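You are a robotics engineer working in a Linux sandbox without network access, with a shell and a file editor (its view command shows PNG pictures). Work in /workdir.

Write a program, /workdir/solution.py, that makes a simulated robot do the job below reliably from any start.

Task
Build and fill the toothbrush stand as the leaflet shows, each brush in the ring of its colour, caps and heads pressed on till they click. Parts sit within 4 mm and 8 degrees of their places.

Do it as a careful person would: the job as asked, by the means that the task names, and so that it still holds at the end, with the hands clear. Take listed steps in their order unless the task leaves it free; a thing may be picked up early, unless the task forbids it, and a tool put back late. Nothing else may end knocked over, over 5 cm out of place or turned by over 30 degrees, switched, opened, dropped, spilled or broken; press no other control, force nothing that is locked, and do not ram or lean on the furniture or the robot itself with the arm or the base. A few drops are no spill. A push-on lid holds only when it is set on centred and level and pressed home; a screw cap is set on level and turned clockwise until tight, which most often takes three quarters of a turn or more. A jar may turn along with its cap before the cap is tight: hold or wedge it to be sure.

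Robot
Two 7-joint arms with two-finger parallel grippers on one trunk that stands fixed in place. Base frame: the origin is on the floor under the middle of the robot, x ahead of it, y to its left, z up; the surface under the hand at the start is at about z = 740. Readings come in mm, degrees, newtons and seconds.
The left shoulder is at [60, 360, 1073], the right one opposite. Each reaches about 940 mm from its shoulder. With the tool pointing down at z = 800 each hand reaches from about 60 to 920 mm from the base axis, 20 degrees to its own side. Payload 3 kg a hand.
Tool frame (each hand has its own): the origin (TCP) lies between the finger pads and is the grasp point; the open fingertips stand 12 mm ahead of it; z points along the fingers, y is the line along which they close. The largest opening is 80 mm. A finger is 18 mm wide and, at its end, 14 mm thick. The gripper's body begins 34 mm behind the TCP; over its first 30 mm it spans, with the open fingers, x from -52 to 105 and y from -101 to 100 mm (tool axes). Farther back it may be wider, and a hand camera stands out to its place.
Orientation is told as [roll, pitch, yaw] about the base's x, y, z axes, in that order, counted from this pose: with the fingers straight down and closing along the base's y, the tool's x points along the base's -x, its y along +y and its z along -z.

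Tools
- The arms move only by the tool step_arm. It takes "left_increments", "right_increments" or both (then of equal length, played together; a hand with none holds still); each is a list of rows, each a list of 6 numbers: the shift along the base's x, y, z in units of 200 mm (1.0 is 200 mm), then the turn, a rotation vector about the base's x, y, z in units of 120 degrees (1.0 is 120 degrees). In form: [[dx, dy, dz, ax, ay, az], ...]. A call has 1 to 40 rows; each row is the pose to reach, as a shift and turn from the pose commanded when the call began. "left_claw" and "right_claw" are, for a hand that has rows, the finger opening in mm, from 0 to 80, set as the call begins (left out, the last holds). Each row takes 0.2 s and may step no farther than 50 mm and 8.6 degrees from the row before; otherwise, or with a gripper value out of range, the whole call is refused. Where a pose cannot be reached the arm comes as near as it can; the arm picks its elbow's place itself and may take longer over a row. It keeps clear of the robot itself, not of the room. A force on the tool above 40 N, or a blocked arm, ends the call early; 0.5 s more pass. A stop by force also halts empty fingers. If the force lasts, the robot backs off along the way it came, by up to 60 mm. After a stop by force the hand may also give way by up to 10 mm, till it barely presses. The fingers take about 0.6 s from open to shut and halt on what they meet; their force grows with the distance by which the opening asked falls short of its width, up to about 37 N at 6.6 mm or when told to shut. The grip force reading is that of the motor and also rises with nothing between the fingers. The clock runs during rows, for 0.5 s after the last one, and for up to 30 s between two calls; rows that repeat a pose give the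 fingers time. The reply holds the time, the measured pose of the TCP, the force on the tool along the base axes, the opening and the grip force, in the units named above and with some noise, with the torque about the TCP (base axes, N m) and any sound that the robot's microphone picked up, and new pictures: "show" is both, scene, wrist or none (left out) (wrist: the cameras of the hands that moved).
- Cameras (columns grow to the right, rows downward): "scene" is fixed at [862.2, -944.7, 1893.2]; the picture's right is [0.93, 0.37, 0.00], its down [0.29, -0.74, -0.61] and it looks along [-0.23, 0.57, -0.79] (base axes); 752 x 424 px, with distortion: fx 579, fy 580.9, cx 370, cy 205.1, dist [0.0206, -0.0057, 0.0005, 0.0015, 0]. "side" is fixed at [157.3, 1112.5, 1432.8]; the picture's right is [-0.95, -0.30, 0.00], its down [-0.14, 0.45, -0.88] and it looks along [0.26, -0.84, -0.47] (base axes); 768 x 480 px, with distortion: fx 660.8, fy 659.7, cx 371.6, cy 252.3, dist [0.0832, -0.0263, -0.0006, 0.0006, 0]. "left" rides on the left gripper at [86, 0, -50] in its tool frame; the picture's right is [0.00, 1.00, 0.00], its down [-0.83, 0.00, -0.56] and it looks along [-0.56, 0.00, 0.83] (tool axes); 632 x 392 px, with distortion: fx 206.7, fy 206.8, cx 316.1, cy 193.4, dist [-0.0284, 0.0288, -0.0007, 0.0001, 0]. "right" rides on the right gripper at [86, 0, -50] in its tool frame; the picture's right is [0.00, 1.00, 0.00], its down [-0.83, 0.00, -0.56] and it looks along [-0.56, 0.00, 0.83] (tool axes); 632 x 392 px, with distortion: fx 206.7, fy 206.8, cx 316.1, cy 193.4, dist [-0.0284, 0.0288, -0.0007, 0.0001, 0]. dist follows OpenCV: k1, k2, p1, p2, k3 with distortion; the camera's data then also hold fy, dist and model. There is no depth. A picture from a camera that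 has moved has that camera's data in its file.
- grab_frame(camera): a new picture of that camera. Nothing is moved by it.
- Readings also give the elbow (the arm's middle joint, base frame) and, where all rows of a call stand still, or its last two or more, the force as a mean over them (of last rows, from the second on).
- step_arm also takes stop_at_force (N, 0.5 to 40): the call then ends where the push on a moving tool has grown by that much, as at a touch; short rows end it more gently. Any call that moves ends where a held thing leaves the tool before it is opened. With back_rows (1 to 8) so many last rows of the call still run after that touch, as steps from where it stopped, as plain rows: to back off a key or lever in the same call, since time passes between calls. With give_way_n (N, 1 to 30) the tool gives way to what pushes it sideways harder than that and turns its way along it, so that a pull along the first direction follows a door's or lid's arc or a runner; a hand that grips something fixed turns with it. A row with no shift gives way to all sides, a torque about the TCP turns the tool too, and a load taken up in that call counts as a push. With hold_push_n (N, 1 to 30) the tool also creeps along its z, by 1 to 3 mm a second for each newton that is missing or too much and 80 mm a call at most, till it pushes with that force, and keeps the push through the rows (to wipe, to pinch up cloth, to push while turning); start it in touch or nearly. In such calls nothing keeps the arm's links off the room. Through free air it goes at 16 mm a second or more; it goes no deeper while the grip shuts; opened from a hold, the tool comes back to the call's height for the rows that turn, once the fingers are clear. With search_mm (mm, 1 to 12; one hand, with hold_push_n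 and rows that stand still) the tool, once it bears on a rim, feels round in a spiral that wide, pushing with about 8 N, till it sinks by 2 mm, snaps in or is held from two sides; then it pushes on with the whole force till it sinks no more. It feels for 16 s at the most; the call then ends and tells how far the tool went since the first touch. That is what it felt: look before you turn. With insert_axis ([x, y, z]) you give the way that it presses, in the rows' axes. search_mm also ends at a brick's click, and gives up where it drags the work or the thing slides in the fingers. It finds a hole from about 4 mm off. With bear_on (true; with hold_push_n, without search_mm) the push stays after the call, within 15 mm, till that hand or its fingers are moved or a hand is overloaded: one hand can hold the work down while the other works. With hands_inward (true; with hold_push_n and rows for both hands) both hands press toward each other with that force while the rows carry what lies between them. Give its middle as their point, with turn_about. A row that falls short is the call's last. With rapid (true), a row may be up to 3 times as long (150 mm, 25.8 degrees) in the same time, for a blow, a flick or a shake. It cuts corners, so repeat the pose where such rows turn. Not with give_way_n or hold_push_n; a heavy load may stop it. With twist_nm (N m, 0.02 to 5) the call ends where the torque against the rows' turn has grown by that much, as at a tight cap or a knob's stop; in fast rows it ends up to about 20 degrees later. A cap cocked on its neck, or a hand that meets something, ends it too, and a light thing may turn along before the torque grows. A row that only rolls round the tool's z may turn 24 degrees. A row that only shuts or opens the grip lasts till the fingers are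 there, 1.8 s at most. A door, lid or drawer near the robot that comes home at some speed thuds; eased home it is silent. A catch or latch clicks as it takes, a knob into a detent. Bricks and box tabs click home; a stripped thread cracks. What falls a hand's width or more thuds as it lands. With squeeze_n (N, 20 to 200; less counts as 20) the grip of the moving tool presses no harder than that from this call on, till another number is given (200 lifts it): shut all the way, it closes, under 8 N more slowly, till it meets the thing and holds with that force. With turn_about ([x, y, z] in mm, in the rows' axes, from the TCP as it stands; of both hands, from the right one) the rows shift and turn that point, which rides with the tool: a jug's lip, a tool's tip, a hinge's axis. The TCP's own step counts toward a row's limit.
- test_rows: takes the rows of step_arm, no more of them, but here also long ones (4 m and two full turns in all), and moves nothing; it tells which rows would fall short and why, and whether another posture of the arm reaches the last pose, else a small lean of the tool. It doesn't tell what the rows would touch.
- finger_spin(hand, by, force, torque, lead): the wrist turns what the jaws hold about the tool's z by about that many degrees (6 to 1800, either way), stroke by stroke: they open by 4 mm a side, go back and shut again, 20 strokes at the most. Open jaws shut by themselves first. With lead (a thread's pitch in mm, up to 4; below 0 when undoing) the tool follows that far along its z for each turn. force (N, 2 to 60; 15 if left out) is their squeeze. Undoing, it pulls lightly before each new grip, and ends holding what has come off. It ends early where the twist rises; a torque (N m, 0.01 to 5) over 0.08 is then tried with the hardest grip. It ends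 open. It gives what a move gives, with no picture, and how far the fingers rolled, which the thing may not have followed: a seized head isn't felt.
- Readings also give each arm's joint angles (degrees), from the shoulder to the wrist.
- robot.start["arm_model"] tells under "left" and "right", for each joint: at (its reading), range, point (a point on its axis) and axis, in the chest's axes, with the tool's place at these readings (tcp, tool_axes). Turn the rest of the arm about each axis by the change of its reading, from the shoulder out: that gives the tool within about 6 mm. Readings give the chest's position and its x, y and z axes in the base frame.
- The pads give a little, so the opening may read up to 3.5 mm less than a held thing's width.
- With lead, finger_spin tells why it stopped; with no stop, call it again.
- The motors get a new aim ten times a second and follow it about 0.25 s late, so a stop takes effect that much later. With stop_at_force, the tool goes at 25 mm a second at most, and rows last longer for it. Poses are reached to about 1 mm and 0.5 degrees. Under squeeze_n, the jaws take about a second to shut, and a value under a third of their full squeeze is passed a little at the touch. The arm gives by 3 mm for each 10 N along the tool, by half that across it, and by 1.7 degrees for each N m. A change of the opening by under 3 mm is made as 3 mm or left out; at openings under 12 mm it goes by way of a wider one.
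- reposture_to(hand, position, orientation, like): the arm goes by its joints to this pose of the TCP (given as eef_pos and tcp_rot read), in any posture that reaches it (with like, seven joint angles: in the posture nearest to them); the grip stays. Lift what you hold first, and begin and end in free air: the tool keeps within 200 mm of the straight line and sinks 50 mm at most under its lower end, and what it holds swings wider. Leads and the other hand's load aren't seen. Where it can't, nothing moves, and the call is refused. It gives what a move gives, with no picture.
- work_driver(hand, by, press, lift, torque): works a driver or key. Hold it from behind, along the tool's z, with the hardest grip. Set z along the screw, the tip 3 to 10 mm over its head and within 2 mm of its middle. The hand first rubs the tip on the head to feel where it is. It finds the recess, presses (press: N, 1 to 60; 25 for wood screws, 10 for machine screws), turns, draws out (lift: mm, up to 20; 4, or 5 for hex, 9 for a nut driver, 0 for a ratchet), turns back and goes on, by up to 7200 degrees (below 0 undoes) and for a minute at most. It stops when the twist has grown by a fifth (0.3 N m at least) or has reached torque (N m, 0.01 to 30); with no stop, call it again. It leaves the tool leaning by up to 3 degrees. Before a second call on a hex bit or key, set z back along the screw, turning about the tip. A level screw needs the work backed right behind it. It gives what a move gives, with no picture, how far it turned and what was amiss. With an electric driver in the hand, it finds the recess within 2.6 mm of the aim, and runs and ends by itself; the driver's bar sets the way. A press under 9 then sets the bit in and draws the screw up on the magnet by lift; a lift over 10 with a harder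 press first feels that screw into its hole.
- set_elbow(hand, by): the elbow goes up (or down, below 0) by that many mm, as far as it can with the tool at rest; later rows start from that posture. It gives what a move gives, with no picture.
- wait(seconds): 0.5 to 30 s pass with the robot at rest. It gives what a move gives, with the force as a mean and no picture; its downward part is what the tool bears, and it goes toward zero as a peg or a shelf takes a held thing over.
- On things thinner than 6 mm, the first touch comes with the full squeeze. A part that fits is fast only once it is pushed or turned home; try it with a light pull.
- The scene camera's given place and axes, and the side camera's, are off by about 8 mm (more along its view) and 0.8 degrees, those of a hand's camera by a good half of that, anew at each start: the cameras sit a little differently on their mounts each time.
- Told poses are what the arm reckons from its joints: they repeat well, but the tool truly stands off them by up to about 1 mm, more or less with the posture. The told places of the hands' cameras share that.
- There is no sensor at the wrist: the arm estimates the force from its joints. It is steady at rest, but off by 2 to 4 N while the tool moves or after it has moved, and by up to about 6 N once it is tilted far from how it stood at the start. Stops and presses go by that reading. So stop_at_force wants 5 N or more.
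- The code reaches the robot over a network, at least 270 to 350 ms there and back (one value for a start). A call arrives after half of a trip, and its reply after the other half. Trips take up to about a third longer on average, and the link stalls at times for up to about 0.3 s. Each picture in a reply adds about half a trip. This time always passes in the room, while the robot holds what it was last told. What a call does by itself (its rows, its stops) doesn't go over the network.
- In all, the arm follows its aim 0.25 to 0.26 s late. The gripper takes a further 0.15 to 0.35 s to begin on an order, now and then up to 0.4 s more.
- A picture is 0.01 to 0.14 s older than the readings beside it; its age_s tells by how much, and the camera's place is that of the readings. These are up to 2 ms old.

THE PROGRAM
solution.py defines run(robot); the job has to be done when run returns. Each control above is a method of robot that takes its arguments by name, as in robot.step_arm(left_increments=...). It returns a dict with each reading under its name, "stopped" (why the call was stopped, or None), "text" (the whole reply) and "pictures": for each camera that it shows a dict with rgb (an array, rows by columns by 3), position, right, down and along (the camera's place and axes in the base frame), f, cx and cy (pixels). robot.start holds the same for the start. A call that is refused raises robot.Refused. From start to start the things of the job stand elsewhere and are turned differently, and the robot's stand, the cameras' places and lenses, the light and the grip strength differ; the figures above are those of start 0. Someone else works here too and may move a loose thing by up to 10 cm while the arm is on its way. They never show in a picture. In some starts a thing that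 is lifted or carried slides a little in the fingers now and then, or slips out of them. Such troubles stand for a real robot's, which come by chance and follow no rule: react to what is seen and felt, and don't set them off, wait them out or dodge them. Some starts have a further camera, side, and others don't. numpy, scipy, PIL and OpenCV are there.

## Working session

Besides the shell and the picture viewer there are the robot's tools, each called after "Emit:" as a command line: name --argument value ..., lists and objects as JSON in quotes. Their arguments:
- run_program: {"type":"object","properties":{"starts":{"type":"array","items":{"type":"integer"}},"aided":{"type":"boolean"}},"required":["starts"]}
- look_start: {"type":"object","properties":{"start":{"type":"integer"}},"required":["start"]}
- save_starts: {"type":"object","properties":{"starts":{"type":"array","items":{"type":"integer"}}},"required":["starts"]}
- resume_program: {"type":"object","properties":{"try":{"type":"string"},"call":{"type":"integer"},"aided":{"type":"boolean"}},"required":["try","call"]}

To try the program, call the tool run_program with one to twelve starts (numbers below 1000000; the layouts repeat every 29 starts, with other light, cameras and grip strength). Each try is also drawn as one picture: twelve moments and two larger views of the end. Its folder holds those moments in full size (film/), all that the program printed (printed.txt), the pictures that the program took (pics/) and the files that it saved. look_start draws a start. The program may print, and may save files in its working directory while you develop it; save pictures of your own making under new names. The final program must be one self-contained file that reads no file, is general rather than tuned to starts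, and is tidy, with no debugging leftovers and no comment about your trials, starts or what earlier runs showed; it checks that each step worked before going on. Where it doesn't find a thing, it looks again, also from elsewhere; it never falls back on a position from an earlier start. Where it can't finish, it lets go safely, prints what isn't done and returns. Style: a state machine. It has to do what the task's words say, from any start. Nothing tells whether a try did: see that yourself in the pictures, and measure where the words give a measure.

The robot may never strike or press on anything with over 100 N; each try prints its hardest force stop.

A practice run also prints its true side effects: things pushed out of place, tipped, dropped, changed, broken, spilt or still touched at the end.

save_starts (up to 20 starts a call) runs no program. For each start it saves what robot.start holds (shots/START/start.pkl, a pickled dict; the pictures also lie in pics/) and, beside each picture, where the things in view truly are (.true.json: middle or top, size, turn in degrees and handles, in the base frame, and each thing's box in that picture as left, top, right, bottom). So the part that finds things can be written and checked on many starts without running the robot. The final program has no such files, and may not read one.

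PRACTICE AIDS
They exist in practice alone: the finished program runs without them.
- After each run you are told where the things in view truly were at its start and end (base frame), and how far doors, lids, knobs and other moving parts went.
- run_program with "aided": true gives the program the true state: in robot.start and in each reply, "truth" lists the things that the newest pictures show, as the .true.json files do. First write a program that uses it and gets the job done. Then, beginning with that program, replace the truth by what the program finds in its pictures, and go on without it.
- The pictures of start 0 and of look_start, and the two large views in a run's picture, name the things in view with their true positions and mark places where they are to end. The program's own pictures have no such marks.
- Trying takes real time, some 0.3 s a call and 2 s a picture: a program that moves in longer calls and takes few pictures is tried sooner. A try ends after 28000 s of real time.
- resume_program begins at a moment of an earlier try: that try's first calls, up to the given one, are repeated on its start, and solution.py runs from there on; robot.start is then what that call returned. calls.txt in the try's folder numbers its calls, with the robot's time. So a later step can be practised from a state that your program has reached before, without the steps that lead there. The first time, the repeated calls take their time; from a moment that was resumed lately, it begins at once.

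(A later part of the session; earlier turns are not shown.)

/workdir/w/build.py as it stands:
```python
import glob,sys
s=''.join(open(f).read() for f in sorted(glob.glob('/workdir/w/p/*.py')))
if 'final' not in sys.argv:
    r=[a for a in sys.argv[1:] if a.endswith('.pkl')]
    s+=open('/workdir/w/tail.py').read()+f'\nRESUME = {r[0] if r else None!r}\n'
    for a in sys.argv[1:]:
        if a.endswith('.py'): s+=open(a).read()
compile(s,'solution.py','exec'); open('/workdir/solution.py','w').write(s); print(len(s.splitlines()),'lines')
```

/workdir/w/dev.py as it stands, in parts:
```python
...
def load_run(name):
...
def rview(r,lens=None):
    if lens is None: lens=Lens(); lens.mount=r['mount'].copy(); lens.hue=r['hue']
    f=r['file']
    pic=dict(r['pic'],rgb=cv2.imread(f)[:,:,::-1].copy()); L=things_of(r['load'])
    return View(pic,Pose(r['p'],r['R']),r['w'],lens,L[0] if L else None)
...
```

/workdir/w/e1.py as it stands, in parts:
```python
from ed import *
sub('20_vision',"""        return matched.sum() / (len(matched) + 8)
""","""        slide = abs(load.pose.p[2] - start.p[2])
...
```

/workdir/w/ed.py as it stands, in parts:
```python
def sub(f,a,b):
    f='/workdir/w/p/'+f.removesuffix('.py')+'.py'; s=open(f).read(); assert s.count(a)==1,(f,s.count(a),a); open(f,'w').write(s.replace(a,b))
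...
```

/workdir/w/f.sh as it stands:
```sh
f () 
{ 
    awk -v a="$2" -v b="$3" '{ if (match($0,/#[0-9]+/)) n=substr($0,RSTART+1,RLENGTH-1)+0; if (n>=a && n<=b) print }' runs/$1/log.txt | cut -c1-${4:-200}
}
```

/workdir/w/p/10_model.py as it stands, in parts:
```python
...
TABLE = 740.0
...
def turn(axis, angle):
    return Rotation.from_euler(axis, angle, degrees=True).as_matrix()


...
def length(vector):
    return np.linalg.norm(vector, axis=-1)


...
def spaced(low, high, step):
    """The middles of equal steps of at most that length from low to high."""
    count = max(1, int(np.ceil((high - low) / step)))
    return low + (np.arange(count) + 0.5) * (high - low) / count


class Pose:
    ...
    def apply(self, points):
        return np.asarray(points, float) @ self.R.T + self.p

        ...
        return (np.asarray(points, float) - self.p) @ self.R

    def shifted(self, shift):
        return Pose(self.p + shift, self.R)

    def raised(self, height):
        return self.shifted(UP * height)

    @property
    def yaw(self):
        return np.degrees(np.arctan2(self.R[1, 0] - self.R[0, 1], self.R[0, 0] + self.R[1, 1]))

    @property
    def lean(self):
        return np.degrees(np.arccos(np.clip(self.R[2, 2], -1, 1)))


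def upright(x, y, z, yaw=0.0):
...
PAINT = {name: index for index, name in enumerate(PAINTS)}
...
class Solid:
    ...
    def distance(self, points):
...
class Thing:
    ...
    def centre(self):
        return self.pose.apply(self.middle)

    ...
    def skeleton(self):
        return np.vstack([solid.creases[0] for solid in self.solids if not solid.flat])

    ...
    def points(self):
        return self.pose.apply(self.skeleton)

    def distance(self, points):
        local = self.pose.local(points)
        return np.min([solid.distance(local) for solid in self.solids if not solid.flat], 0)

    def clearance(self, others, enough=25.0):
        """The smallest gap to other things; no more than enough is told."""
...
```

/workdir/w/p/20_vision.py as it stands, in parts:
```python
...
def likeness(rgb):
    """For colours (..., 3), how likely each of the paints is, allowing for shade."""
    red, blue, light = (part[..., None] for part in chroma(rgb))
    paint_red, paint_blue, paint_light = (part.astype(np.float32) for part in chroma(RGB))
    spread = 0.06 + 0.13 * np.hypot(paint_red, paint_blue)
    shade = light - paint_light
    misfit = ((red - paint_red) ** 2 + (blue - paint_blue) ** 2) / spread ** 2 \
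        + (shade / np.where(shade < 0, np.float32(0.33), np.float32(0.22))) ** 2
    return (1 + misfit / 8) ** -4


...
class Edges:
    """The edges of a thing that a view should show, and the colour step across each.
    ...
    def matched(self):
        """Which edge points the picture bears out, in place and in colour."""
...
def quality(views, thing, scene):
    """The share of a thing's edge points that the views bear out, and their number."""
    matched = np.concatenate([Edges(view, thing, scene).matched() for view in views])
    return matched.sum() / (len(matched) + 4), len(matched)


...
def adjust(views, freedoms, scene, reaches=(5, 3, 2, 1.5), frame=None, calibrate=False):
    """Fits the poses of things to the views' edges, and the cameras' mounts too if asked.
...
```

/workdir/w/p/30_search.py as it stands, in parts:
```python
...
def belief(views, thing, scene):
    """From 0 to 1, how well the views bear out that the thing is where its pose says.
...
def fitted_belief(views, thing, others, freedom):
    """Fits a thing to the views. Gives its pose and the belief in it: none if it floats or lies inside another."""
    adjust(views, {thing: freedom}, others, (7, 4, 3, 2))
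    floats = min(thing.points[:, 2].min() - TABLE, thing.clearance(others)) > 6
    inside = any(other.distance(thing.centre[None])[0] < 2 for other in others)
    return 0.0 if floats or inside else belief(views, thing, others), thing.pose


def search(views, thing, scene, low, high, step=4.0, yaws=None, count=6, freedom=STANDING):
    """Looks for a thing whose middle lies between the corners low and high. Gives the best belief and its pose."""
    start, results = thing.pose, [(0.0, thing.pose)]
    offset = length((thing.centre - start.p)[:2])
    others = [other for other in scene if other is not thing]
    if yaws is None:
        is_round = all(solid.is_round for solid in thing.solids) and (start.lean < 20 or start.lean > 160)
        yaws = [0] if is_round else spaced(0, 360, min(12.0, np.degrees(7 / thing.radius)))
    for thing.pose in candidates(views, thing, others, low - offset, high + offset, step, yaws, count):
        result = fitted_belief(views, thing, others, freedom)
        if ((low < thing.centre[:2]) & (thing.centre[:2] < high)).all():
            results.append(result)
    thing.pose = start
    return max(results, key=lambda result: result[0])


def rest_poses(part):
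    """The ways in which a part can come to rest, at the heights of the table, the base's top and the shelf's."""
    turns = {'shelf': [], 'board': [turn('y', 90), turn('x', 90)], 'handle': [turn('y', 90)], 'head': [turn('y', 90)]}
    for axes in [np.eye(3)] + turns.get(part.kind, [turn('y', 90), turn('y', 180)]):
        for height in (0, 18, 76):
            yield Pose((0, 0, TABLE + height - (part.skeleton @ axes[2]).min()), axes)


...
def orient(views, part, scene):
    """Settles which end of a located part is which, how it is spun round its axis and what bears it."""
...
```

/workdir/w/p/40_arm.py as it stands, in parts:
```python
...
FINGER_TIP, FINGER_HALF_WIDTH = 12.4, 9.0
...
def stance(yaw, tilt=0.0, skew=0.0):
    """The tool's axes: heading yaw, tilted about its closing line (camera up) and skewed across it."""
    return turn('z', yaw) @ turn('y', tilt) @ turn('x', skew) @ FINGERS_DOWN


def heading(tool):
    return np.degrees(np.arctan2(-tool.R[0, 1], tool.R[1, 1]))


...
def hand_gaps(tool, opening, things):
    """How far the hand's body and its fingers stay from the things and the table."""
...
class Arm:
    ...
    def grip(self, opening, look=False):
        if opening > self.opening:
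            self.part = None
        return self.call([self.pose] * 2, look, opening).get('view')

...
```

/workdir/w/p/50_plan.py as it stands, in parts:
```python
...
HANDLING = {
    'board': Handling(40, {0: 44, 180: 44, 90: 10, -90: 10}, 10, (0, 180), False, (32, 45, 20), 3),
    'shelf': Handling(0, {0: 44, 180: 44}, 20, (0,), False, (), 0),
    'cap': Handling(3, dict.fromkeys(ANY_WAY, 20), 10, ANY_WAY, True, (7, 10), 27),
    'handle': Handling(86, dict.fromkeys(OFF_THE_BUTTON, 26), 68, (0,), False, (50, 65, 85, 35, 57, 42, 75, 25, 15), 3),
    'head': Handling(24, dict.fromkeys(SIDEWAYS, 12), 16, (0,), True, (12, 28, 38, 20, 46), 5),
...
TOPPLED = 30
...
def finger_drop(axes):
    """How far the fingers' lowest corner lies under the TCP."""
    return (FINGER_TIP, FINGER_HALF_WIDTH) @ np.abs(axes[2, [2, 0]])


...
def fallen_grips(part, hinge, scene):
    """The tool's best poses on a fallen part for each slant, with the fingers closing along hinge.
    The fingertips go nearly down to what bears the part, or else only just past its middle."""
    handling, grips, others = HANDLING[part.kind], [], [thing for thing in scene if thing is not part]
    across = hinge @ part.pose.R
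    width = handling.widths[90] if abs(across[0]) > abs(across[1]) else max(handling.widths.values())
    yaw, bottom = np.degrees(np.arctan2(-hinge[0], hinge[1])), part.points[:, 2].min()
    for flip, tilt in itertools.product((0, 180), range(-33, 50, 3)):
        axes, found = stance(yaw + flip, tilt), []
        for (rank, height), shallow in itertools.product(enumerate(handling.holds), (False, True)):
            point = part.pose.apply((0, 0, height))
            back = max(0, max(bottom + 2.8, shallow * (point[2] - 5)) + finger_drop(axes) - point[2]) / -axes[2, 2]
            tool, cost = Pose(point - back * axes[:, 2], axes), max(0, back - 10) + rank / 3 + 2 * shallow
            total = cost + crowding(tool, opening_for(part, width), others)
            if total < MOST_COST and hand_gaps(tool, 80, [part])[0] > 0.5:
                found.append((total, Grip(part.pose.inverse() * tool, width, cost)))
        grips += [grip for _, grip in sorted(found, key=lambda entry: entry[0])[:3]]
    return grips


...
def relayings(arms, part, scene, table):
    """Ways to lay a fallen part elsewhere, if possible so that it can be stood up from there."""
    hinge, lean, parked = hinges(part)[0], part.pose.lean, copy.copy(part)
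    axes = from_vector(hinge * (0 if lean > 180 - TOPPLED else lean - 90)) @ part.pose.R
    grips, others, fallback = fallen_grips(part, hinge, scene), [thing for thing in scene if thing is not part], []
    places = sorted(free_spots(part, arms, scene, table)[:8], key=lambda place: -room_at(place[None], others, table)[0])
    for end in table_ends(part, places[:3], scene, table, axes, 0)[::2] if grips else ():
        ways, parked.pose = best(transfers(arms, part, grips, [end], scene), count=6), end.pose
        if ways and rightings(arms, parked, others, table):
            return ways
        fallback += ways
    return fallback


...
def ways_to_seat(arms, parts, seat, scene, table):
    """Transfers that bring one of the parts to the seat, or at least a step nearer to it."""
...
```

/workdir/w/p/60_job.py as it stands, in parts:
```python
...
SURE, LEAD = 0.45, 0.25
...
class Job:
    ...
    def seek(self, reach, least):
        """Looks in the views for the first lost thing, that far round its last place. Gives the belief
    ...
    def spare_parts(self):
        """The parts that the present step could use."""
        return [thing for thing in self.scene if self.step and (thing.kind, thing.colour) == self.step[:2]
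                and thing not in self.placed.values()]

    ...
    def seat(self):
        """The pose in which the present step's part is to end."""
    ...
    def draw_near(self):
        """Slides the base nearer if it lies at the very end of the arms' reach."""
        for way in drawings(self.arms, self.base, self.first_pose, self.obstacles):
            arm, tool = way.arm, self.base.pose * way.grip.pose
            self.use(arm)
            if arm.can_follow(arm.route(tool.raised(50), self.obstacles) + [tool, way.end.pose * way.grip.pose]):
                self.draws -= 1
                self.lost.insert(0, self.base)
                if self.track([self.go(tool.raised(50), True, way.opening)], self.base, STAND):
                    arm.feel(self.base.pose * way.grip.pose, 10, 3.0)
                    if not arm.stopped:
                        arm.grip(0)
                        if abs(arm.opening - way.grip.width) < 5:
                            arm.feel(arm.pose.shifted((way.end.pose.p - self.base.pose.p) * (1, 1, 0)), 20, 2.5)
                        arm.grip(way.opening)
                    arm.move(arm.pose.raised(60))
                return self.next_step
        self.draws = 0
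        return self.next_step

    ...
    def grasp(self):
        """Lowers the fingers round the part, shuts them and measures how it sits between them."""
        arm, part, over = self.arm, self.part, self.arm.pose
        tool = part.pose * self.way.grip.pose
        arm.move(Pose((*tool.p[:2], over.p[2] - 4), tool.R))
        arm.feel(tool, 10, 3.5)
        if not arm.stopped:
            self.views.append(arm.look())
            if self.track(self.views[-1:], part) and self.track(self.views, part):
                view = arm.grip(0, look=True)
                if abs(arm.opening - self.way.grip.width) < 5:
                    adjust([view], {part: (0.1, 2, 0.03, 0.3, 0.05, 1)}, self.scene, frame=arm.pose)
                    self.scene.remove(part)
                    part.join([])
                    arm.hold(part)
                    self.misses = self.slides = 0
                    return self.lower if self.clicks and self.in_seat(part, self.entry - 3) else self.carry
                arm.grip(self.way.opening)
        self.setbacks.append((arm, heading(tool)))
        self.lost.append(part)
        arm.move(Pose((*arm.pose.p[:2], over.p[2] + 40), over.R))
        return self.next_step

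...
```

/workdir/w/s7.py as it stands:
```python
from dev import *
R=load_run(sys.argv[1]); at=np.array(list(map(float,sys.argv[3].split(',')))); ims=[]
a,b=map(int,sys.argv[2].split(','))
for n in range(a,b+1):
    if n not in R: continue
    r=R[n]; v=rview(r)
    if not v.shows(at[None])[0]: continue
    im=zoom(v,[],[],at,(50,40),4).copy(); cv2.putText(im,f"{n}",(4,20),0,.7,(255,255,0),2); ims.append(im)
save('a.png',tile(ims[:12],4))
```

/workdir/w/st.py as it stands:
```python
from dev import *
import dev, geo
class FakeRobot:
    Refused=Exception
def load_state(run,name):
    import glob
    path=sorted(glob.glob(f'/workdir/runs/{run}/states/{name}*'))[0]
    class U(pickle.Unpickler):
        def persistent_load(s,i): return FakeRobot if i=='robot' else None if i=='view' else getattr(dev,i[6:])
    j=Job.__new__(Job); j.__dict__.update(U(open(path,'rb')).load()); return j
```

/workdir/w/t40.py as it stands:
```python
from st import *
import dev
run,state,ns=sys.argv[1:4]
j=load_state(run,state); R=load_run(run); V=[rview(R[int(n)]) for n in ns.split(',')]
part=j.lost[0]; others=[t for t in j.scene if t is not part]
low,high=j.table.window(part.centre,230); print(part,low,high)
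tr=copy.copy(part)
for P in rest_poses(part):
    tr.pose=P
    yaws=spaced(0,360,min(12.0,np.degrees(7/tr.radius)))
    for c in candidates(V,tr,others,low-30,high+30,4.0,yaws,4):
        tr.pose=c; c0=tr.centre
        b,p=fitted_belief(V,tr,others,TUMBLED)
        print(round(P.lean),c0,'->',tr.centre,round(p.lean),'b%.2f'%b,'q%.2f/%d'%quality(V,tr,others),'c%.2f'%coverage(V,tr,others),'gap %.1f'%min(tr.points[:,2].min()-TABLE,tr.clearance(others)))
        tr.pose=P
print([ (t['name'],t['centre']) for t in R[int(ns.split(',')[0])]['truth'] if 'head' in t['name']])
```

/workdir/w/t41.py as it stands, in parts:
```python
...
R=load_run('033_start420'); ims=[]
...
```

View /workdir/w/a.png

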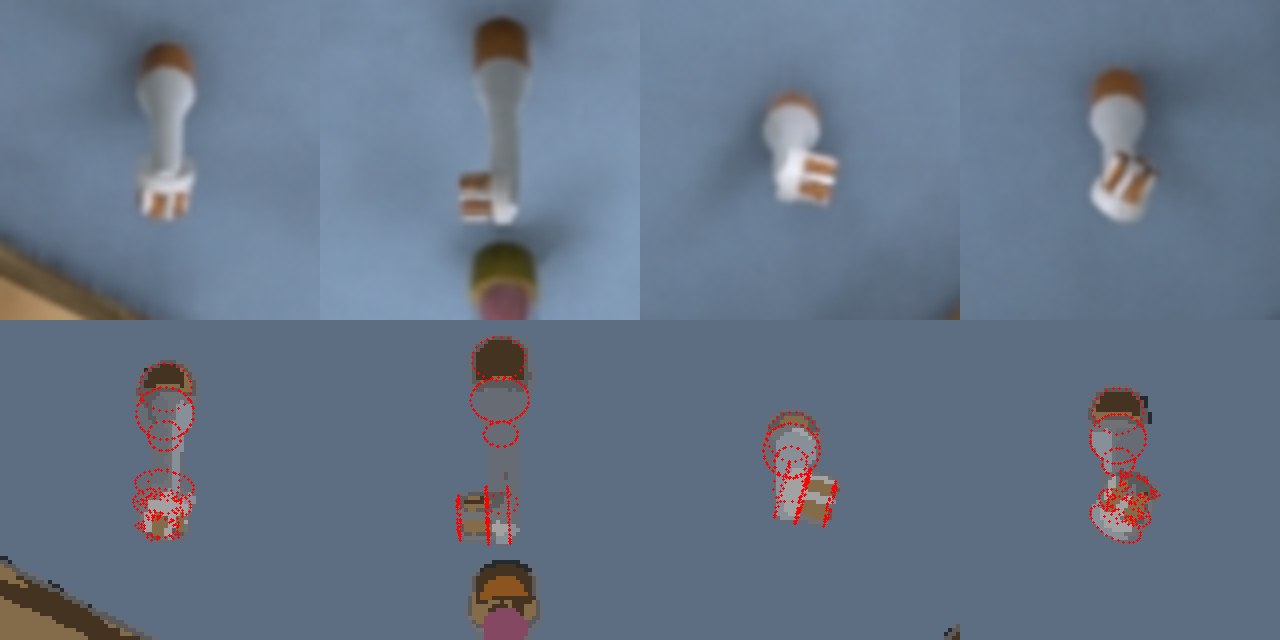

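```bash
cd /workdir/w; cp -r p p_old8; cat ed.py; cat > e40.py <<'E'
from ed import *
sub('20_vision','''    """For colours (..., 3), how likely each of the paints is, allowing for shade."""''',
 '''    """For colours (..., 3), how likely each of the paints is, allowing for shade, in which orange turns brown."""''')
sub('20_vision','''    return (1 + misfit / 8) ** -4
''','''    like = (1 + misfit / 8) ** -4
    like[..., PAINT['orange']] = np.maximum(like[..., PAINT['orange']], like[..., PAINT['hole']] / 2)
    return like
''')
sub('20_vision','''    matched = np.concatenate([Edges(view, thing, scene).matched() for view in views])
    return matched.sum() / (len(matched) + 4), len(matched)''','''    matched = np.concatenate([Edges(view, thing, scene).matched() for view in views] + [[]])
    return matched.sum() / (len(matched) + 4), len(matched)''')
sub('30_search','''    """Fits a thing to the views. Gives its pose and the belief in it: none if it floats or lies inside another."""
    adjust(views, {thing: freedom}, others, (7, 4, 3, 2))
    floats = min(thing.points[:, 2].min() - TABLE, thing.clearance(others)) > 6
    inside = any(other.distance(thing.centre[None])[0] < 2 for other in others)
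    return 0.0 if floats or inside else belief(views, thing, others), thing.pose
''','''    """Fits a thing to the views. Gives the belief in it, none if it floats or is sunk in another, and its pose."""
    adjust(views, {thing: freedom}, others, (7, 4, 3, 2))
    bottom = thing.points[:, 2].min() - TABLE
    floats = min(bottom, thing.clearance(others)) > 6
    sunk = bottom < -9 or any(other.distance(thing.centre[None])[0] < 2 for other in others)
    return 0.0 if floats or sunk else belief(views, thing, others), thing.pose
''')
sub('30_search','''        is_round = all(solid.is_round for solid in thing.solids) and (start.lean < 20 or start.lean > 160)
        yaws = [0] if is_round else spaced(0, 360, min(12.0, np.degrees(7 / thing.radius)))
''','''        is_round = all(solid.is_round and length(solid.centre[:2]) < 1 for solid in thing.solids)
        yaws = [0] if is_round and abs(start.R[2, 2]) > 0.94 else spaced(0, 360, min(12, np.degrees(7 / thing.radius)))
''')
sub('30_search','''    """The ways in which a part can come to rest, at the heights of the table, the base's top and the shelf's."""
    turns = {'shelf': [], 'board': [turn('y', 90), turn('x', 90)], 'handle': [turn('y', 90)], 'head': [turn('y', 90)]}
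    for axes in [np.eye(3)] + turns.get(part.kind, [turn('y', 90), turn('y', 180)]):
        for height in (0, 18, 76):
            yield Pose((0, 0, TABLE + height - (part.skeleton @ axes[2]).min()), axes)
''','''    """The ways in which a part can come to rest: on the table, on the base, a knob or the rack, on the shelf,
    or with one end propped up."""
    turns = {'shelf': [], 'board': [turn('y', 90), turn('x', 90)], 'handle': [turn('y', 90)], 'head': [turn('y', 90)]}
    rests = list(itertools.product([np.eye(3)] + turns.get(part.kind, [turn('y', 90), turn('y', 180)]), (0, 18, 27, 76)))
    rests += [(turn('y', angle), 0) for angle in (70, 110) if part.kind not in ('shelf', 'cap')]
    return [Pose((0, 0, TABLE + height - (part.skeleton @ axes[2]).min()), axes) for axes, height in rests]
''')
sub('50_plan','''    """The tool's best poses on a fallen part for each slant, with the fingers closing along hinge.
    The fingertips go nearly down to what bears the part, or else only just past its middle."""
    handling, grips, others = HANDLING[part.kind], [], [thing for thing in scene if thing is not part]
    across = hinge @ part.pose.R
    width = handling.widths[90] if abs(across[0]) > abs(across[1]) else max(handling.widths.values())
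    yaw, bottom = np.degrees(np.arctan2(-hinge[0], hinge[1])), part.points[:, 2].min()
    for flip, tilt in itertools.product((0, 180), range(-33, 50, 3)):
        axes, found = stance(yaw + flip, tilt), []
        for (rank, height), shallow in itertools.product(enumerate(handling.holds), (False, True)):
            point = part.pose.apply((0, 0, height))
            back = max(0, max(bottom + 2.8, shallow * (point[2] - 5)) + finger_drop(axes) - point[2]) / -axes[2, 2]
            tool, cost = Pose(point - back * axes[:, 2], axes), max(0, back - 10) + rank / 3 + 2 * shallow
''','''    """The tool's best poses on a fallen part for each slant, with the fingers closing along hinge.
    The fingertips go nearly down to what bears the part, or else only just past its middle.
    Fingers that are not square to the part turn it square as they shut, or pinch it by its ends."""
    handling, grips, others = HANDLING[part.kind], [], [thing for thing in scene if thing is not part]
    x, y, askew = np.abs(hinge @ part.pose.R)
    width, holds = handling.widths[90] if x > y else max(handling.widths.values()), handling.holds
    if askew > 0.4 and part.pose.lean < 180 - TOPPLED:
        span, square = part.skeleton[:, 2].max(), max(np.hypot(x, y), 0.01)
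        width, holds = min((width + 2 * FINGER_HALF_WIDTH * askew) / square, span * askew + width * square), [span / 2]
    yaw, bottom = np.degrees(np.arctan2(-hinge[0], hinge[1])), part.points[:, 2].min()
    for flip, tilt in itertools.product((0, 180), range(-33, 50, 3)) if width < 68 else ():
        axes, found = stance(yaw + flip, tilt), []
        for (rank, height), shallow in itertools.product(enumerate(holds), (False, True)):
            point = part.pose.apply((0, 0, height))
            back = max(0, max(bottom + 2.8, shallow * (point[2] - 5)) + finger_drop(axes) - point[2]) / -axes[2, 2]
            tool, cost = Pose(point - back * axes[:, 2], axes), max(0, back - 10) + rank / 3 + 2 * shallow + 12 * askew
''')
sub('50_plan','''    grips, others, fallback = fallen_grips(part, hinge, scene), [thing for thing in scene if thing is not part], []
''','''    grips = [grip for yaw in (0, -30, 30, -55, 55, 90) for grip in fallen_grips(part, turn('z', yaw) @ hinge, scene)]
    others, fallback = [thing for thing in scene if thing is not part], []
''')
sub('50_plan','''    @property
    def to_seat(self):
        return self.end.spin is not None
''','''    @property
    def to_seat(self):
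        return self.end.spin is not None

    def holds_at(self, opening):
        """Whether fingers that have shut to this opening have the part. A fallen one may settle between them."""
        least = self.grip.width - 5 if self.part.pose.lean < TOPPLED else 4
        return least < opening < self.grip.width + 5
''')
sub('60_job','''                if abs(arm.opening - self.way.grip.width) < 5:
                    adjust''','''                if self.way.holds_at(arm.opening):
                    adjust''')
sub('60_job','''                        if abs(arm.opening - way.grip.width) < 5:''','''                        if way.holds_at(arm.opening):''')
E
python3 e40.py; awk 'length>120{print FILENAME": "FNR}' p/*; python3 t41.py | grep "^q"; python3 t40.py 033_start418 0228_find 230,232,234 | grep -v b0.00; cat t23.py
```

```text
def sub(f,a,b):
    f='/workdir/w/p/'+f.removesuffix('.py')+'.py'; s=open(f).read(); assert s.count(a)==1,(f,s.count(a),a); open(f,'w').write(s.replace(a,b))
def method(f,name,text):
    import re
    f='/workdir/w/p/'+f.removesuffix('.py')+'.py'; s=open(f).read()
    m=re.search(r'^( *)def '+name+r'\(.*?(?=^\1(?:def |@|class |# ---)|^(?:def |class |@|# ---|[A-Z_]+ ?[=,])|\Z)',s,re.S|re.M); assert m,name
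    old=m.group(0); tail=old[len(old.rstrip('\n')):]
    open(f,'w').write(s[:m.start()]+text.strip('\n')+tail+s[m.end():])
p/30_search.py: 169
q (np.float64(0.8333333333333334), 686) c 0.43037974683544306 0.6746031746031746
pink head [ 323.43 -270.39] [783.43 189.61]
70 [576.4  -39.31 763.17] -> [578.58 -36.17 764.64] 67 b0.78 q0.87/213 c0.62 gap -0.6
[('pink brush head', [593.0, -40.0, 758.0]), ('green brush head', [578.0, -329.0, 778.0])]
from st import *
for a in sys.argv[1:]:
    j=load_state(*a.split(':')); t0=time.time()
    for t in j.base.group: t.level()
    W=sorted(ways_to_seat(j.arms,j.spare_parts(),j.seat(),j.obstacles,j.table),key=lambda w:w.cost)
    print(a,len(W),'%.0fs'%(time.time()-t0),j.step)
    for w in W[:4]:
        a=w.part.pose*w.grip.pose; b=w.end.pose*w.grip.pose
        print('  ',w.part,w.arm.name,'%.1f'%w.cost,w.end.spin,w.end.pose.p,'yaw %.0f lean %.0f'%(w.end.pose.yaw,w.end.pose.lean),'grip',w.grip.pose.p,'h%.0f/%.0f > /%.0f'%(heading(a),180-a.lean,180-b.lean),'spare %.0f %.0f'%(w.arm.posture(a).spare,w.arm.posture(b).spare),np.round(hand_gaps(a,w.opening,[t for t in j.obstacles if t is not w.part]),1))
```

```bash
cd /workdir/w; python3 - <<'E'
from ed import *
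sub('30_search','''    rests = list(itertools.product([np.eye(3)] + turns.get(part.kind, [turn('y', 90), turn('y', 180)]), (0, 18, 27, 76)))
''','''    stable = [np.eye(3)] + turns.get(part.kind, [turn('y', 90), turn('y', 180)])
    rests = list(itertools.product(stable, (0, 18, 27, 76)))
''')
E
ls ../runs/033_start419/states | tail -8; python3 t23.py 033_start419:0283_plan 033_start419:0296_plan; cat > t42.py <<'E'
from st import *
j=load_state('033_start418','0228_find'); R=load_run('033_start418'); j.views=[rview(R[n]) for n in (230,232,234)]
t0=time.time(); print(j.seek(230,LEAD), time.time()-t0); part=j.lost[0]; orient(j.views,part,j.scene); print(part.pose.p,part.pose.R[:,2])
t0=time.time()
W=sorted(ways_to_seat(j.arms,j.spare_parts(),j.seat(),j.obstacles,j.table),key=lambda w:w.cost)
print(len(W),'%.0fs'%(time.time()-t0),j.step)
for w in W[:4]:
    a=w.part.pose*w.grip.pose; b=w.end.pose*w.grip.pose
    print('  ',w.part,w.arm.name,'%.1f'%w.cost,w.end.spin,w.end.pose.p,'yaw %.0f lean %.0f'%(w.end.pose.yaw,w.end.pose.lean),'grip',w.grip.pose.p,'h%.0f/%.0f > /%.0f'%(heading(a),180-a.lean,180-b.lean),np.round(hand_gaps(a,w.opening,[t for t in j.obstacles if t is not w.part]),1))
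E
python3 t42.py
```

```text
0249_carry.pkl
0259_plan.pkl
0269_slipped.pkl
0271_find.pkl
0283_plan.pkl
0290_carry.pkl
0296_plan.pkl
0297_plan.pkl
033_start419:0283_plan 20 16s Step(kind='head', colour='pink', place=(-78.0, 40, 120))
   blue head right 1.7 None [510. 140. 747.] yaw -90 lean 0 grip [ 0.   0.  36.4] h54/0 > /0 spare 155 129 [14.1  5.2]
   blue head right 1.7 None [510. 140. 747.] yaw -90 lean 0 grip [ 0.   0.  37.4] h54/7 > /7 spare 172 152 [17.9  7. ]
   blue head right 1.7 None [510. 140. 747.] yaw -120 lean 0 grip [ 0.   0.  36.4] h54/0 > /0 spare 155 129 [14.1  5.2]
   blue head right 1.7 None [510. 140. 747.] yaw -120 lean 0 grip [ 0.   0.  37.4] h54/7 > /7 spare 172 149 [17.9  7. ]
033_start419:0296_plan 4 39s Step(kind='head', colour='pink', place=(-78.0, 40, 120))
   pink head right 22.0 None [ 540.   -310.    751.42] yaw 0 lean 90 grip [ 2.49  9.75 32.36] h88/18 > /18 spare 99 359 [5.3 5.3]
   pink head right 22.9 None [ 540.   -310.    751.42] yaw 0 lean 90 grip [ 1.85  7.24 32.25] h88/18 > /18 spare 99 357 [3.3 2.8]
   pink head right 23.1 None [ 540.   -310.    751.42] yaw 0 lean 90 grip [ 2.06 10.29 32.37] h88/21 > /21 spare 100 348 [6.1 5.3]
   pink head right 23.7 None [ 540.   -310.    751.42] yaw 0 lean 90 grip [ 1.54  7.7  32.26] h88/21 > /21 spare 100 346 [3.7 2.8]
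0.7535321821036107 2.845069408416748
[622.54 -39.   746.73] [-0.92 -0.03  0.4 ]
6 23s Step(kind='head', colour='pink', place=(-78.0, 40, 120))
   pink head left 7.9 None [ 420.   -320.    747.57] yaw 177 lean 90 grip [10.45  0.92 12.46] h-178/21 > /3 [9.3 6.5]
   pink head left 8.0 None [ 420.   -320.    747.57] yaw 177 lean 90 grip [10.89  0.96 19.91] h-178/24 > /0 [12.   7.8]
   pink head right 8.3 None [ 420.   -320.    747.57] yaw 177 lean 90 grip [ 9.98  0.88 12.97] h-178/18 > /6 [5.5 6.5]
   pink head left 8.6 None [ 420.   -320.    747.57] yaw 177 lean 90 grip [10.89  0.96 11.91] h-178/24 > /0 [6.  6.5]
```

```bash
cd /workdir/w; python3 build.py /workdir/runs/033_start419/states/0296_plan.pkl; grep -n "DROP\|^== find\|^== scan\|^== examine\|locate" ../runs/033_start421/log.txt | cut -c1-150 | tail -14; ls ../runs/033_start421/states | tail -5
```

```text
2185 lines
233:   DROP cap [649.2 -22.7 818.5]
238:== find #130 ('cap', 'white', 122) cap [652.9 -30.9 740. ] y-4.0 l0.0
251:  locate cap 0.37 [ 423.8 -230.4  744.1] y-0.4 l13.4
252:== examine #136 ('cap', 'white', 122) cap [ 423.8 -230.4  744.1] y-0.4 l13.4
266:  locate cap 0.15 [ 425.  -230.6  746.4] y-1.3 l9.4
267:== scan #144 ('cap', 'white', 122) 
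292:  locate cap 0.81 [1024.3 -236.9  749.2] y86.6 l80.2
293:== find #161 ('cap', 'white', 122) cap [1024.3 -236.9  749.2] y86.6 l80.2
306:    share, pose = locate(self.views, thing, self.scene, *self.table.window(thing.centre, reach), hints)
311:  File "solution.py", line 793, in locate
0107_carry.pkl
0117_plan.pkl
0128_slipped.pkl
0130_find.pkl
0161_find.pkl
```

Emit:
resume_program --try "033_start419" --call 296 --aided true

```text
start 419: the program ran to its end; ended at 1386 s after 192 calls; force stops 0; side effects: none; picture: runs/034_start419/film.png
truly, at the start (base frame, mm): bamboo base middle [675.0, -23.0, 753.0], turned 178.0 degrees; side board middle [606.0, 294.0, 784.0], turned -114.0 degrees; rinsing cup middle [634.0, 508.0, 775.0], turned 4.0 degrees; side board middle [581.0, 239.0, 784.0], turned -114.0 degrees; rinsing cup middle [604.0, 409.0, 775.0], turned -96.0 degrees; brush shelf middle [780.0, 292.0, 762.0], turned -96.0 degrees; pink brush handle middle [736.0, -270.0, 810.0], turned -86.0 degrees; green brush handle middle [728.0, -170.0, 810.0], turned -86.0 degrees; blue brush handle middle [739.0, -320.0, 810.0], turned -86.0 degrees; orange brush handle middle [732.0, -220.0, 810.0], turned -86.0 degrees; toothpaste dispenser middle [462.0, -16.0, 789.0], turned 129.0 degrees; sand timer middle [543.0, -172.0, 774.0], turned 30.0 degrees; pin cap middle [472.0, 135.0, 747.0], turned -75.0 degrees; pin cap middle [606.0, 135.0, 747.0], turned -11.0 degrees; pink brush head middle [682.0, -224.0, 778.0], turned -86.0 degrees; green brush head middle [689.0, -323.0, 778.0], turned -86.0 degrees
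truly, at the end (base frame, mm): bamboo base middle [675.0, -23.0, 753.0], turned 178.0 degrees; side board middle [552.0, -59.0, 787.0], turned 178.0 degrees; rinsing cup middle [773.0, 10.0, 793.0], turned 5.0 degrees; side board middle [796.0, -66.0, 787.0], turned 178.0 degrees; rinsing cup middle [581.0, 16.0, 793.0], turned -88.0 degrees; brush shelf middle [674.0, -63.0, 811.0], turned 178.0 degrees; pink brush handle middle [753.0, -65.0, 812.0], turned 178.0 degrees; green brush handle middle [700.0, -64.0, 812.0], turned 177.0 degrees; blue brush handle middle [648.0, -62.0, 812.0], turned 178.0 degrees; orange brush handle middle [596.0, -60.0, 812.0], turned 179.0 degrees; toothpaste dispenser middle [705.0, 12.0, 797.0], turned 132.0 degrees; sand timer middle [648.0, 14.0, 782.0], turned 15.0 degrees; pin cap middle [552.0, -59.0, 823.0], turned -74.0 degrees; pin cap middle [796.0, -66.0, 823.0], turned -10.0 degrees; pink brush head middle [753.0, -64.0, 892.0], turned 178.0 degrees; green brush head middle [700.0, -62.0, 892.0], turned 178.0 degrees
plan #296 head ; plan #315 head ; plan #336 head ; The stand is built and filled.
| placed 17 calls 488 cpu 127
```

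```bash
cd /workdir; . w/f.sh; f 034_start419 296 345 170 | grep -v "  search" | head -70; cd w; python3 s7.py 033_start421 130,161 652,-32,774; cp a.png b.png; python3 s7.py 033_start421 130,161 1024,-237,749
```

```text
== plan #296 ('head', 'pink', -78.0) 
== approach #297 ('head', 'pink', -78.0) pink head right cost 22.0 spin None end [ 540.  -310.   751.4] tilt 18>18
   #298 t878 r n14 [ 733.  -125.9  834.2] h87/18 e[ 0.  -0.4  0.4] 0.5 F[0.7, 1.7, 0.7] w76.0 q3:37    LOOK
  fit pink head v1 d(tool)[0.1, 0.68, 1.63] r[-0.  -0.1  0.2] -> [ 700.6 -120.6  747.3] y119.9 l87.5 q0.70/127 c0.64
   #299 t879 r n3 [ 731.6 -124.6  779.5] h87/18 e[-0.7  0.6 -0.7] 0.2 F[0.3, 2.2, 1.1] w76.0 q3:34    LOOK
  fit pink head v2 d(tool)[-0.25, -0.01, 0.45] r[0.3 0.  0.2] -> [ 700.6 -120.3  746.9] y119.6 l87.2 q0.59/161 c0.62
== grasp #299 ('head', 'pink', -78.0) 
   #300 t881 r n1 [ 732.7 -124.9  775.7] h87/18 e[0.4 0.  0.2] 0.2 F[0.3, 2.3, 0.1] w76.0 q3:34    
   #301 t883 r n6 [ 732.4 -124.7  758.5] h87/18 e[0.1 0.2 0.5] 0.2 F[1.0, 2.5, 0.3] w76.0 q3:33 {'stop_at_force': 10}   
   #302 t884 r n1 [ 732.4 -125.   758.5] h87/18 e[ 0.  -0.3  0. ] 0.1 F[1.2, 2.6, 0.4] w76.0 q3:33    LOOK
  fit pink head v1 d(tool)[0.0, 0.0, 0.0] r[0. 0. 0.] -> [ 700.6 -120.3  746.9] y119.6 l87.2 q0.00/0 c0.00
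  fit pink head v3 d(tool)[0.03, 0.01, 0.1] r[ 0.1 -0.  -0. ] -> [ 700.6 -120.2  746.8] y119.6 l87.1 q0.59/160 c0.62
   #303 t886 r n2 [ 732.4 -125.   758.4] h87/18 e[ 0.   0.  -0.1] 0.0 F[1.2, 2.6, 0.4] w62.6 q3:33    LOOK
  fit pink head v1 d(tool)[-0.0, -0.0, -0.0] r[-0.  0. -0.] -> [ 700.6 -120.2  746.8] y119.6 l87.1 q0.00/0 c0.00
== carry #303 ('head', 'pink', -78.0) 
   #304 t893 r n26 [ 519.9 -335.7  800.6] h-32/18 e[-0.   0.1 -0.8] 0.4 F[0.6, 1.1, 1.1] w62.6 q3:-26    LOOK
   #305 t894 r n1 [ 519.8 -335.5  776.1] h-33/18 e[-0.1  0.3  0.7] 0.4 F[-0.4, 2.2, 1.2] w62.6 q3:-22    
== lower #305 ('head', 'pink', -78.0) height 14.7 err(tool) [  0.1   0.1 -14.7] heard False
   #306 t899 r n24 [ 520.2 -336.   759.5] h-33/18 e[ 0.4 -0.5 11.1] 0.1 F[0.1, 2.1, 0.8] w62.6 q3:-19 {'stop_at_force': 8}  19 (right hand): the force on the tool changed
== release #306 ('head', 'pink', -78.0) height -1.9 err(tool) [-0.5 -0.1  1.9] heard False
   #307 t900 r n2 [ 520.2 -336.   759.5] h-33/18 e[0. 0. 0.] 0.1 F[0.3, 1.8, -0.1] w76.6 q3:-19    
== verify #307 ('head', 'pink', -78.0) 
   #308 t901 r n3 [ 519.7 -335.3  781.4] h-33/18 e[-0.5  0.7 -0.2] 0.1 F[0.3, 1.3, 0.3] w76.6 q3:-23    LOOK
   #309 t903 r n4 [ 520.3 -335.9  825.6] h-32/18 e[0.1 0.1 0. ] 0.3 F[-0.1, 1.6, 0.1] w76.6 q3:-34    LOOK
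== examine #309 ('head', 'pink', -78.0) pink head [ 540.  -310.   751.4] y0.0 l90.0
   #311 t906 r n7 [ 504.4 -341.9  866.1] h-40/5 e[ 0.2 -0.5  0.4] 0.2 F[0.8, 1.6, 0.8] w79.7 q3:-33    LOOK
   #313 t911 r n19 [ 507.8 -400.4  855.9] h80/12 e[ 0.1 -0.1 -0.1] 0.4 F[-1.1, 2.7, 1.7] w79.7 q3:-16    LOOK
   #315 t916 r n14 [ 562.7 -368.5  855.7] h160/12 e[-0.2 -0.  -0.3] 0.1 F[-0.1, 2.5, 0.1] w79.7 q3:-10    LOOK
  locate pink head 0.83 [ 540.1 -309.9  747.4] y-0.3 l85.9
  orient pink head [ 540.1 -309.8  747.3] y1.9 l85.9 centre [ 516.1 -351.3  747.3] axis [-0.54, -0.84, 0.07] b0.85
== next_step #315 ('head', 'pink', -78.0) 
== plan #315 ('head', 'pink', -78.0) 
== approach #316 ('head', 'pink', -78.0) pink head right cost 6.6 spin None end [ 480. -220.  740.] tilt 27>59
   #317 t950 r n17 [ 516.5 -345.4  833.6] h57/27 e[-0.8 -0.4  0.2] 0.3 F[0.2, 2.7, 0.7] w24.1 q3:-4    LOOK
  fit pink head v1 d(tool)[-1.68, 0.14, 2.93] r[ 0.5 -1.2  0.2] -> [ 541.5 -307.4  745.5] y1.8 l87.1 q0.80/173 c0.76
   #318 t952 r n3 [ 518.9 -342.   778.5] h57/29 e[ 0.6  0.6 -0.6] 0.4 F[1.0, 2.3, 1.4] w24.1 q3:-4    LOOK
  fit pink head v2 d(tool)[1.37, 0.16, -2.98] r[-0.2  0.1 -0.3] -> [ 539.9 -309.5  747.4] y2.1 l87.0 q0.75/353 c0.57
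== grasp #318 ('head', 'pink', -78.0) 
   #319 t953 r n1 [ 517.1 -345.4  775.3] h57/28 e[ 0.2 -0.6  0.8] 0.4 F[1.9, 1.3, 0.9] w24.1 q3:-4    
   #320 t955 r n6 [ 517.1 -344.6  756.8] h58/28 e[ 0.2  0.2 -0.4] 0.5 F[0.3, 3.5, 0.2] w24.1 q3:-4 {'stop_at_force': 10}   
   #321 t956 r n1 [ 517.1 -344.6  756.9] h58/28 e[0.  0.  0.1] 0.0 F[0.2, 3.4, 0.2] w24.1 q3:-4    LOOK
  fit pink head v1 d(tool)[-1.1, -0.28, 0.06] r[ 1.3 -0.9  0.3] -> [ 540.7 -308.8  747.9] y2.2 l87.9 q0.57/103 c0.25
  fit pink head v3 d(tool)[0.92, 0.19, -0.2] r[-2.3  0.6  0.6] -> [ 540.  -309.5  747.6] y0.5 l87.3 q0.70/465 c0.58
   #322 t958 r n2 [ 517.2 -344.7  757.8] h57/28 e[ 0.1 -0.1  0.9] 0.5 F[1.5, 2.6, 2.4] w6.3 q3:-4    LOOK
  fit pink head v1 d(tool)[-0.01, 0.31, -0.0] r[-0.  -0.   0.2] -> [ 539.7 -309.3  747.6] y0.2 l87.3 q0.35/45 c0.25
== carry #322 ('head', 'pink', -78.0) 
   #323 t964 r n25 [ 483.3 -226.9  821.7] h-61/59 e[ 0.1  0.6 -0.7] 0.1 F[0.2, 3.4, -0.2] w6.3 q3:-32    LOOK
   #324 t966 r n1 [ 482.7 -227.4  796.3] h-61/59 e[-0.5  0.1 -0.1] 0.1 F[1.2, 3.1, 0.3] w6.3 q3:-31    
== lower #324 ('head', 'pink', -78.0) height 13.9 err(tool) [  0.4  -0.3 -13.9] heard False
   #325 t969 r n23 [ 482.7 -227.9  782.6] h-61/59 e[ 0.  -0.5 13.2] 0.1 F[-0.7, 4.2, 0.9] w6.3 q3:-30 {'stop_at_force': 8}  15 (right hand): the force on the tool changed
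== release #325 ('head', 'pink', -78.0) height 0.2 err(tool) [-0.1 -0.6 -0.2] heard False
   #326 t971 r n2 [ 482.7 -227.9  782.6] h-61/59 e[0. 0. 0.] 0.0 F[-0.7, 4.1, 0.8] w24.4 q3:-30    
== verify #326 ('head', 'pink', -78.0) 
   #327 t973 r n4 [ 482.5 -228.   825.8] h-61/59 e[-0.2 -0.1 -0.2] 0.0 F[0.3, 3.7, 0.6] w24.4 q3:-32    LOOK
   #328 t974 r n4 [ 483.  -227.7  869.8] h-61/59 e[ 0.3  0.2 -0.2] 0.1 F[0.1, 3.6, 0.7] w24.4 q3:-33    LOOK
== examine #328 ('head', 'pink', -78.0) pink head [ 480. -220.  740.] y-118.1 l0.0
   #330 t978 r n11 [ 463.7 -208.1  905.8] h-40/5 e[-0.5 -0.2  0.2] 0.5 F[-0.4, 2.0, 0.5] w79.9 q3:-34    LOOK
   #332 t983 r n19 [ 468.6 -265.8  895.9] h80/12 e[0.9 1.  0.1] 0.2 F[0.7, 1.3, 0.7] w79.9 q3:-61    LOOK
   #335 t989 r n14 [ 490.5 -224.   905.5] h160/5 e[-0.7 -0.6 -0.1] 0.1 F[-0.8, 0.1, 0.3] w79.9 q3:-57    LOOK
  locate pink head 0.70 [ 478.3 -220.3  740.5] y-119.3 l2.0
  orient pink head [ 478.8 -219.8  740. ] y-145.4 l0.0 centre [ 476.4 -216.4  787.7] axis [0.0, -0.0, 1.0] b0.88
== next_step #336 ('head', 'pink', -78.0) 
== plan #336 ('head', 'pink', -78.0) 
== approach #338 ('head', 'pink', -78.0) pink head right cost 2.5 spin 0 end [752.6 -65.5 860. ] tilt 0>0
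   #339 t1002 r n25 [ 479.7 -220.3  878.6] h-5/0 e[ 0.9 -0.5  0.3] 0.4 F[0.7, 1.5, 0.9] w31.9 q3:-68    LOOK
  fit pink head v1 d(tool)[-0.1, 0.36, 0.02] r[ 0. -0. -0.] -> [ 478.9 -219.5  740. ] y-145.4 l0.0 q0.83/190 c0.83
   #340 t1003 r n3 [ 477.9 -219.3  825.9] h-5/0 e[-1.   0.2 -0.3] 0.2 F[1.0, 2.0, 1.2] w31.9 q3:-48    LOOK
  fit pink head v2 d(tool)[-0.23, 0.11, 0.01] r[-0. -0. -0.] -> [ 479.1 -219.4  740. ] y-145.4 l0.0 q0.86/384 c0.84
== grasp #340 ('head', 'pink', -78.0) 
   #341 t1005 r n1 [ 479.8 -219.5  822.5] h-5/0 e[ 0.7 -0.1  0.6] 0.3 F[-1.1, 2.2, 1.6] w31.9 q3:-48    
```

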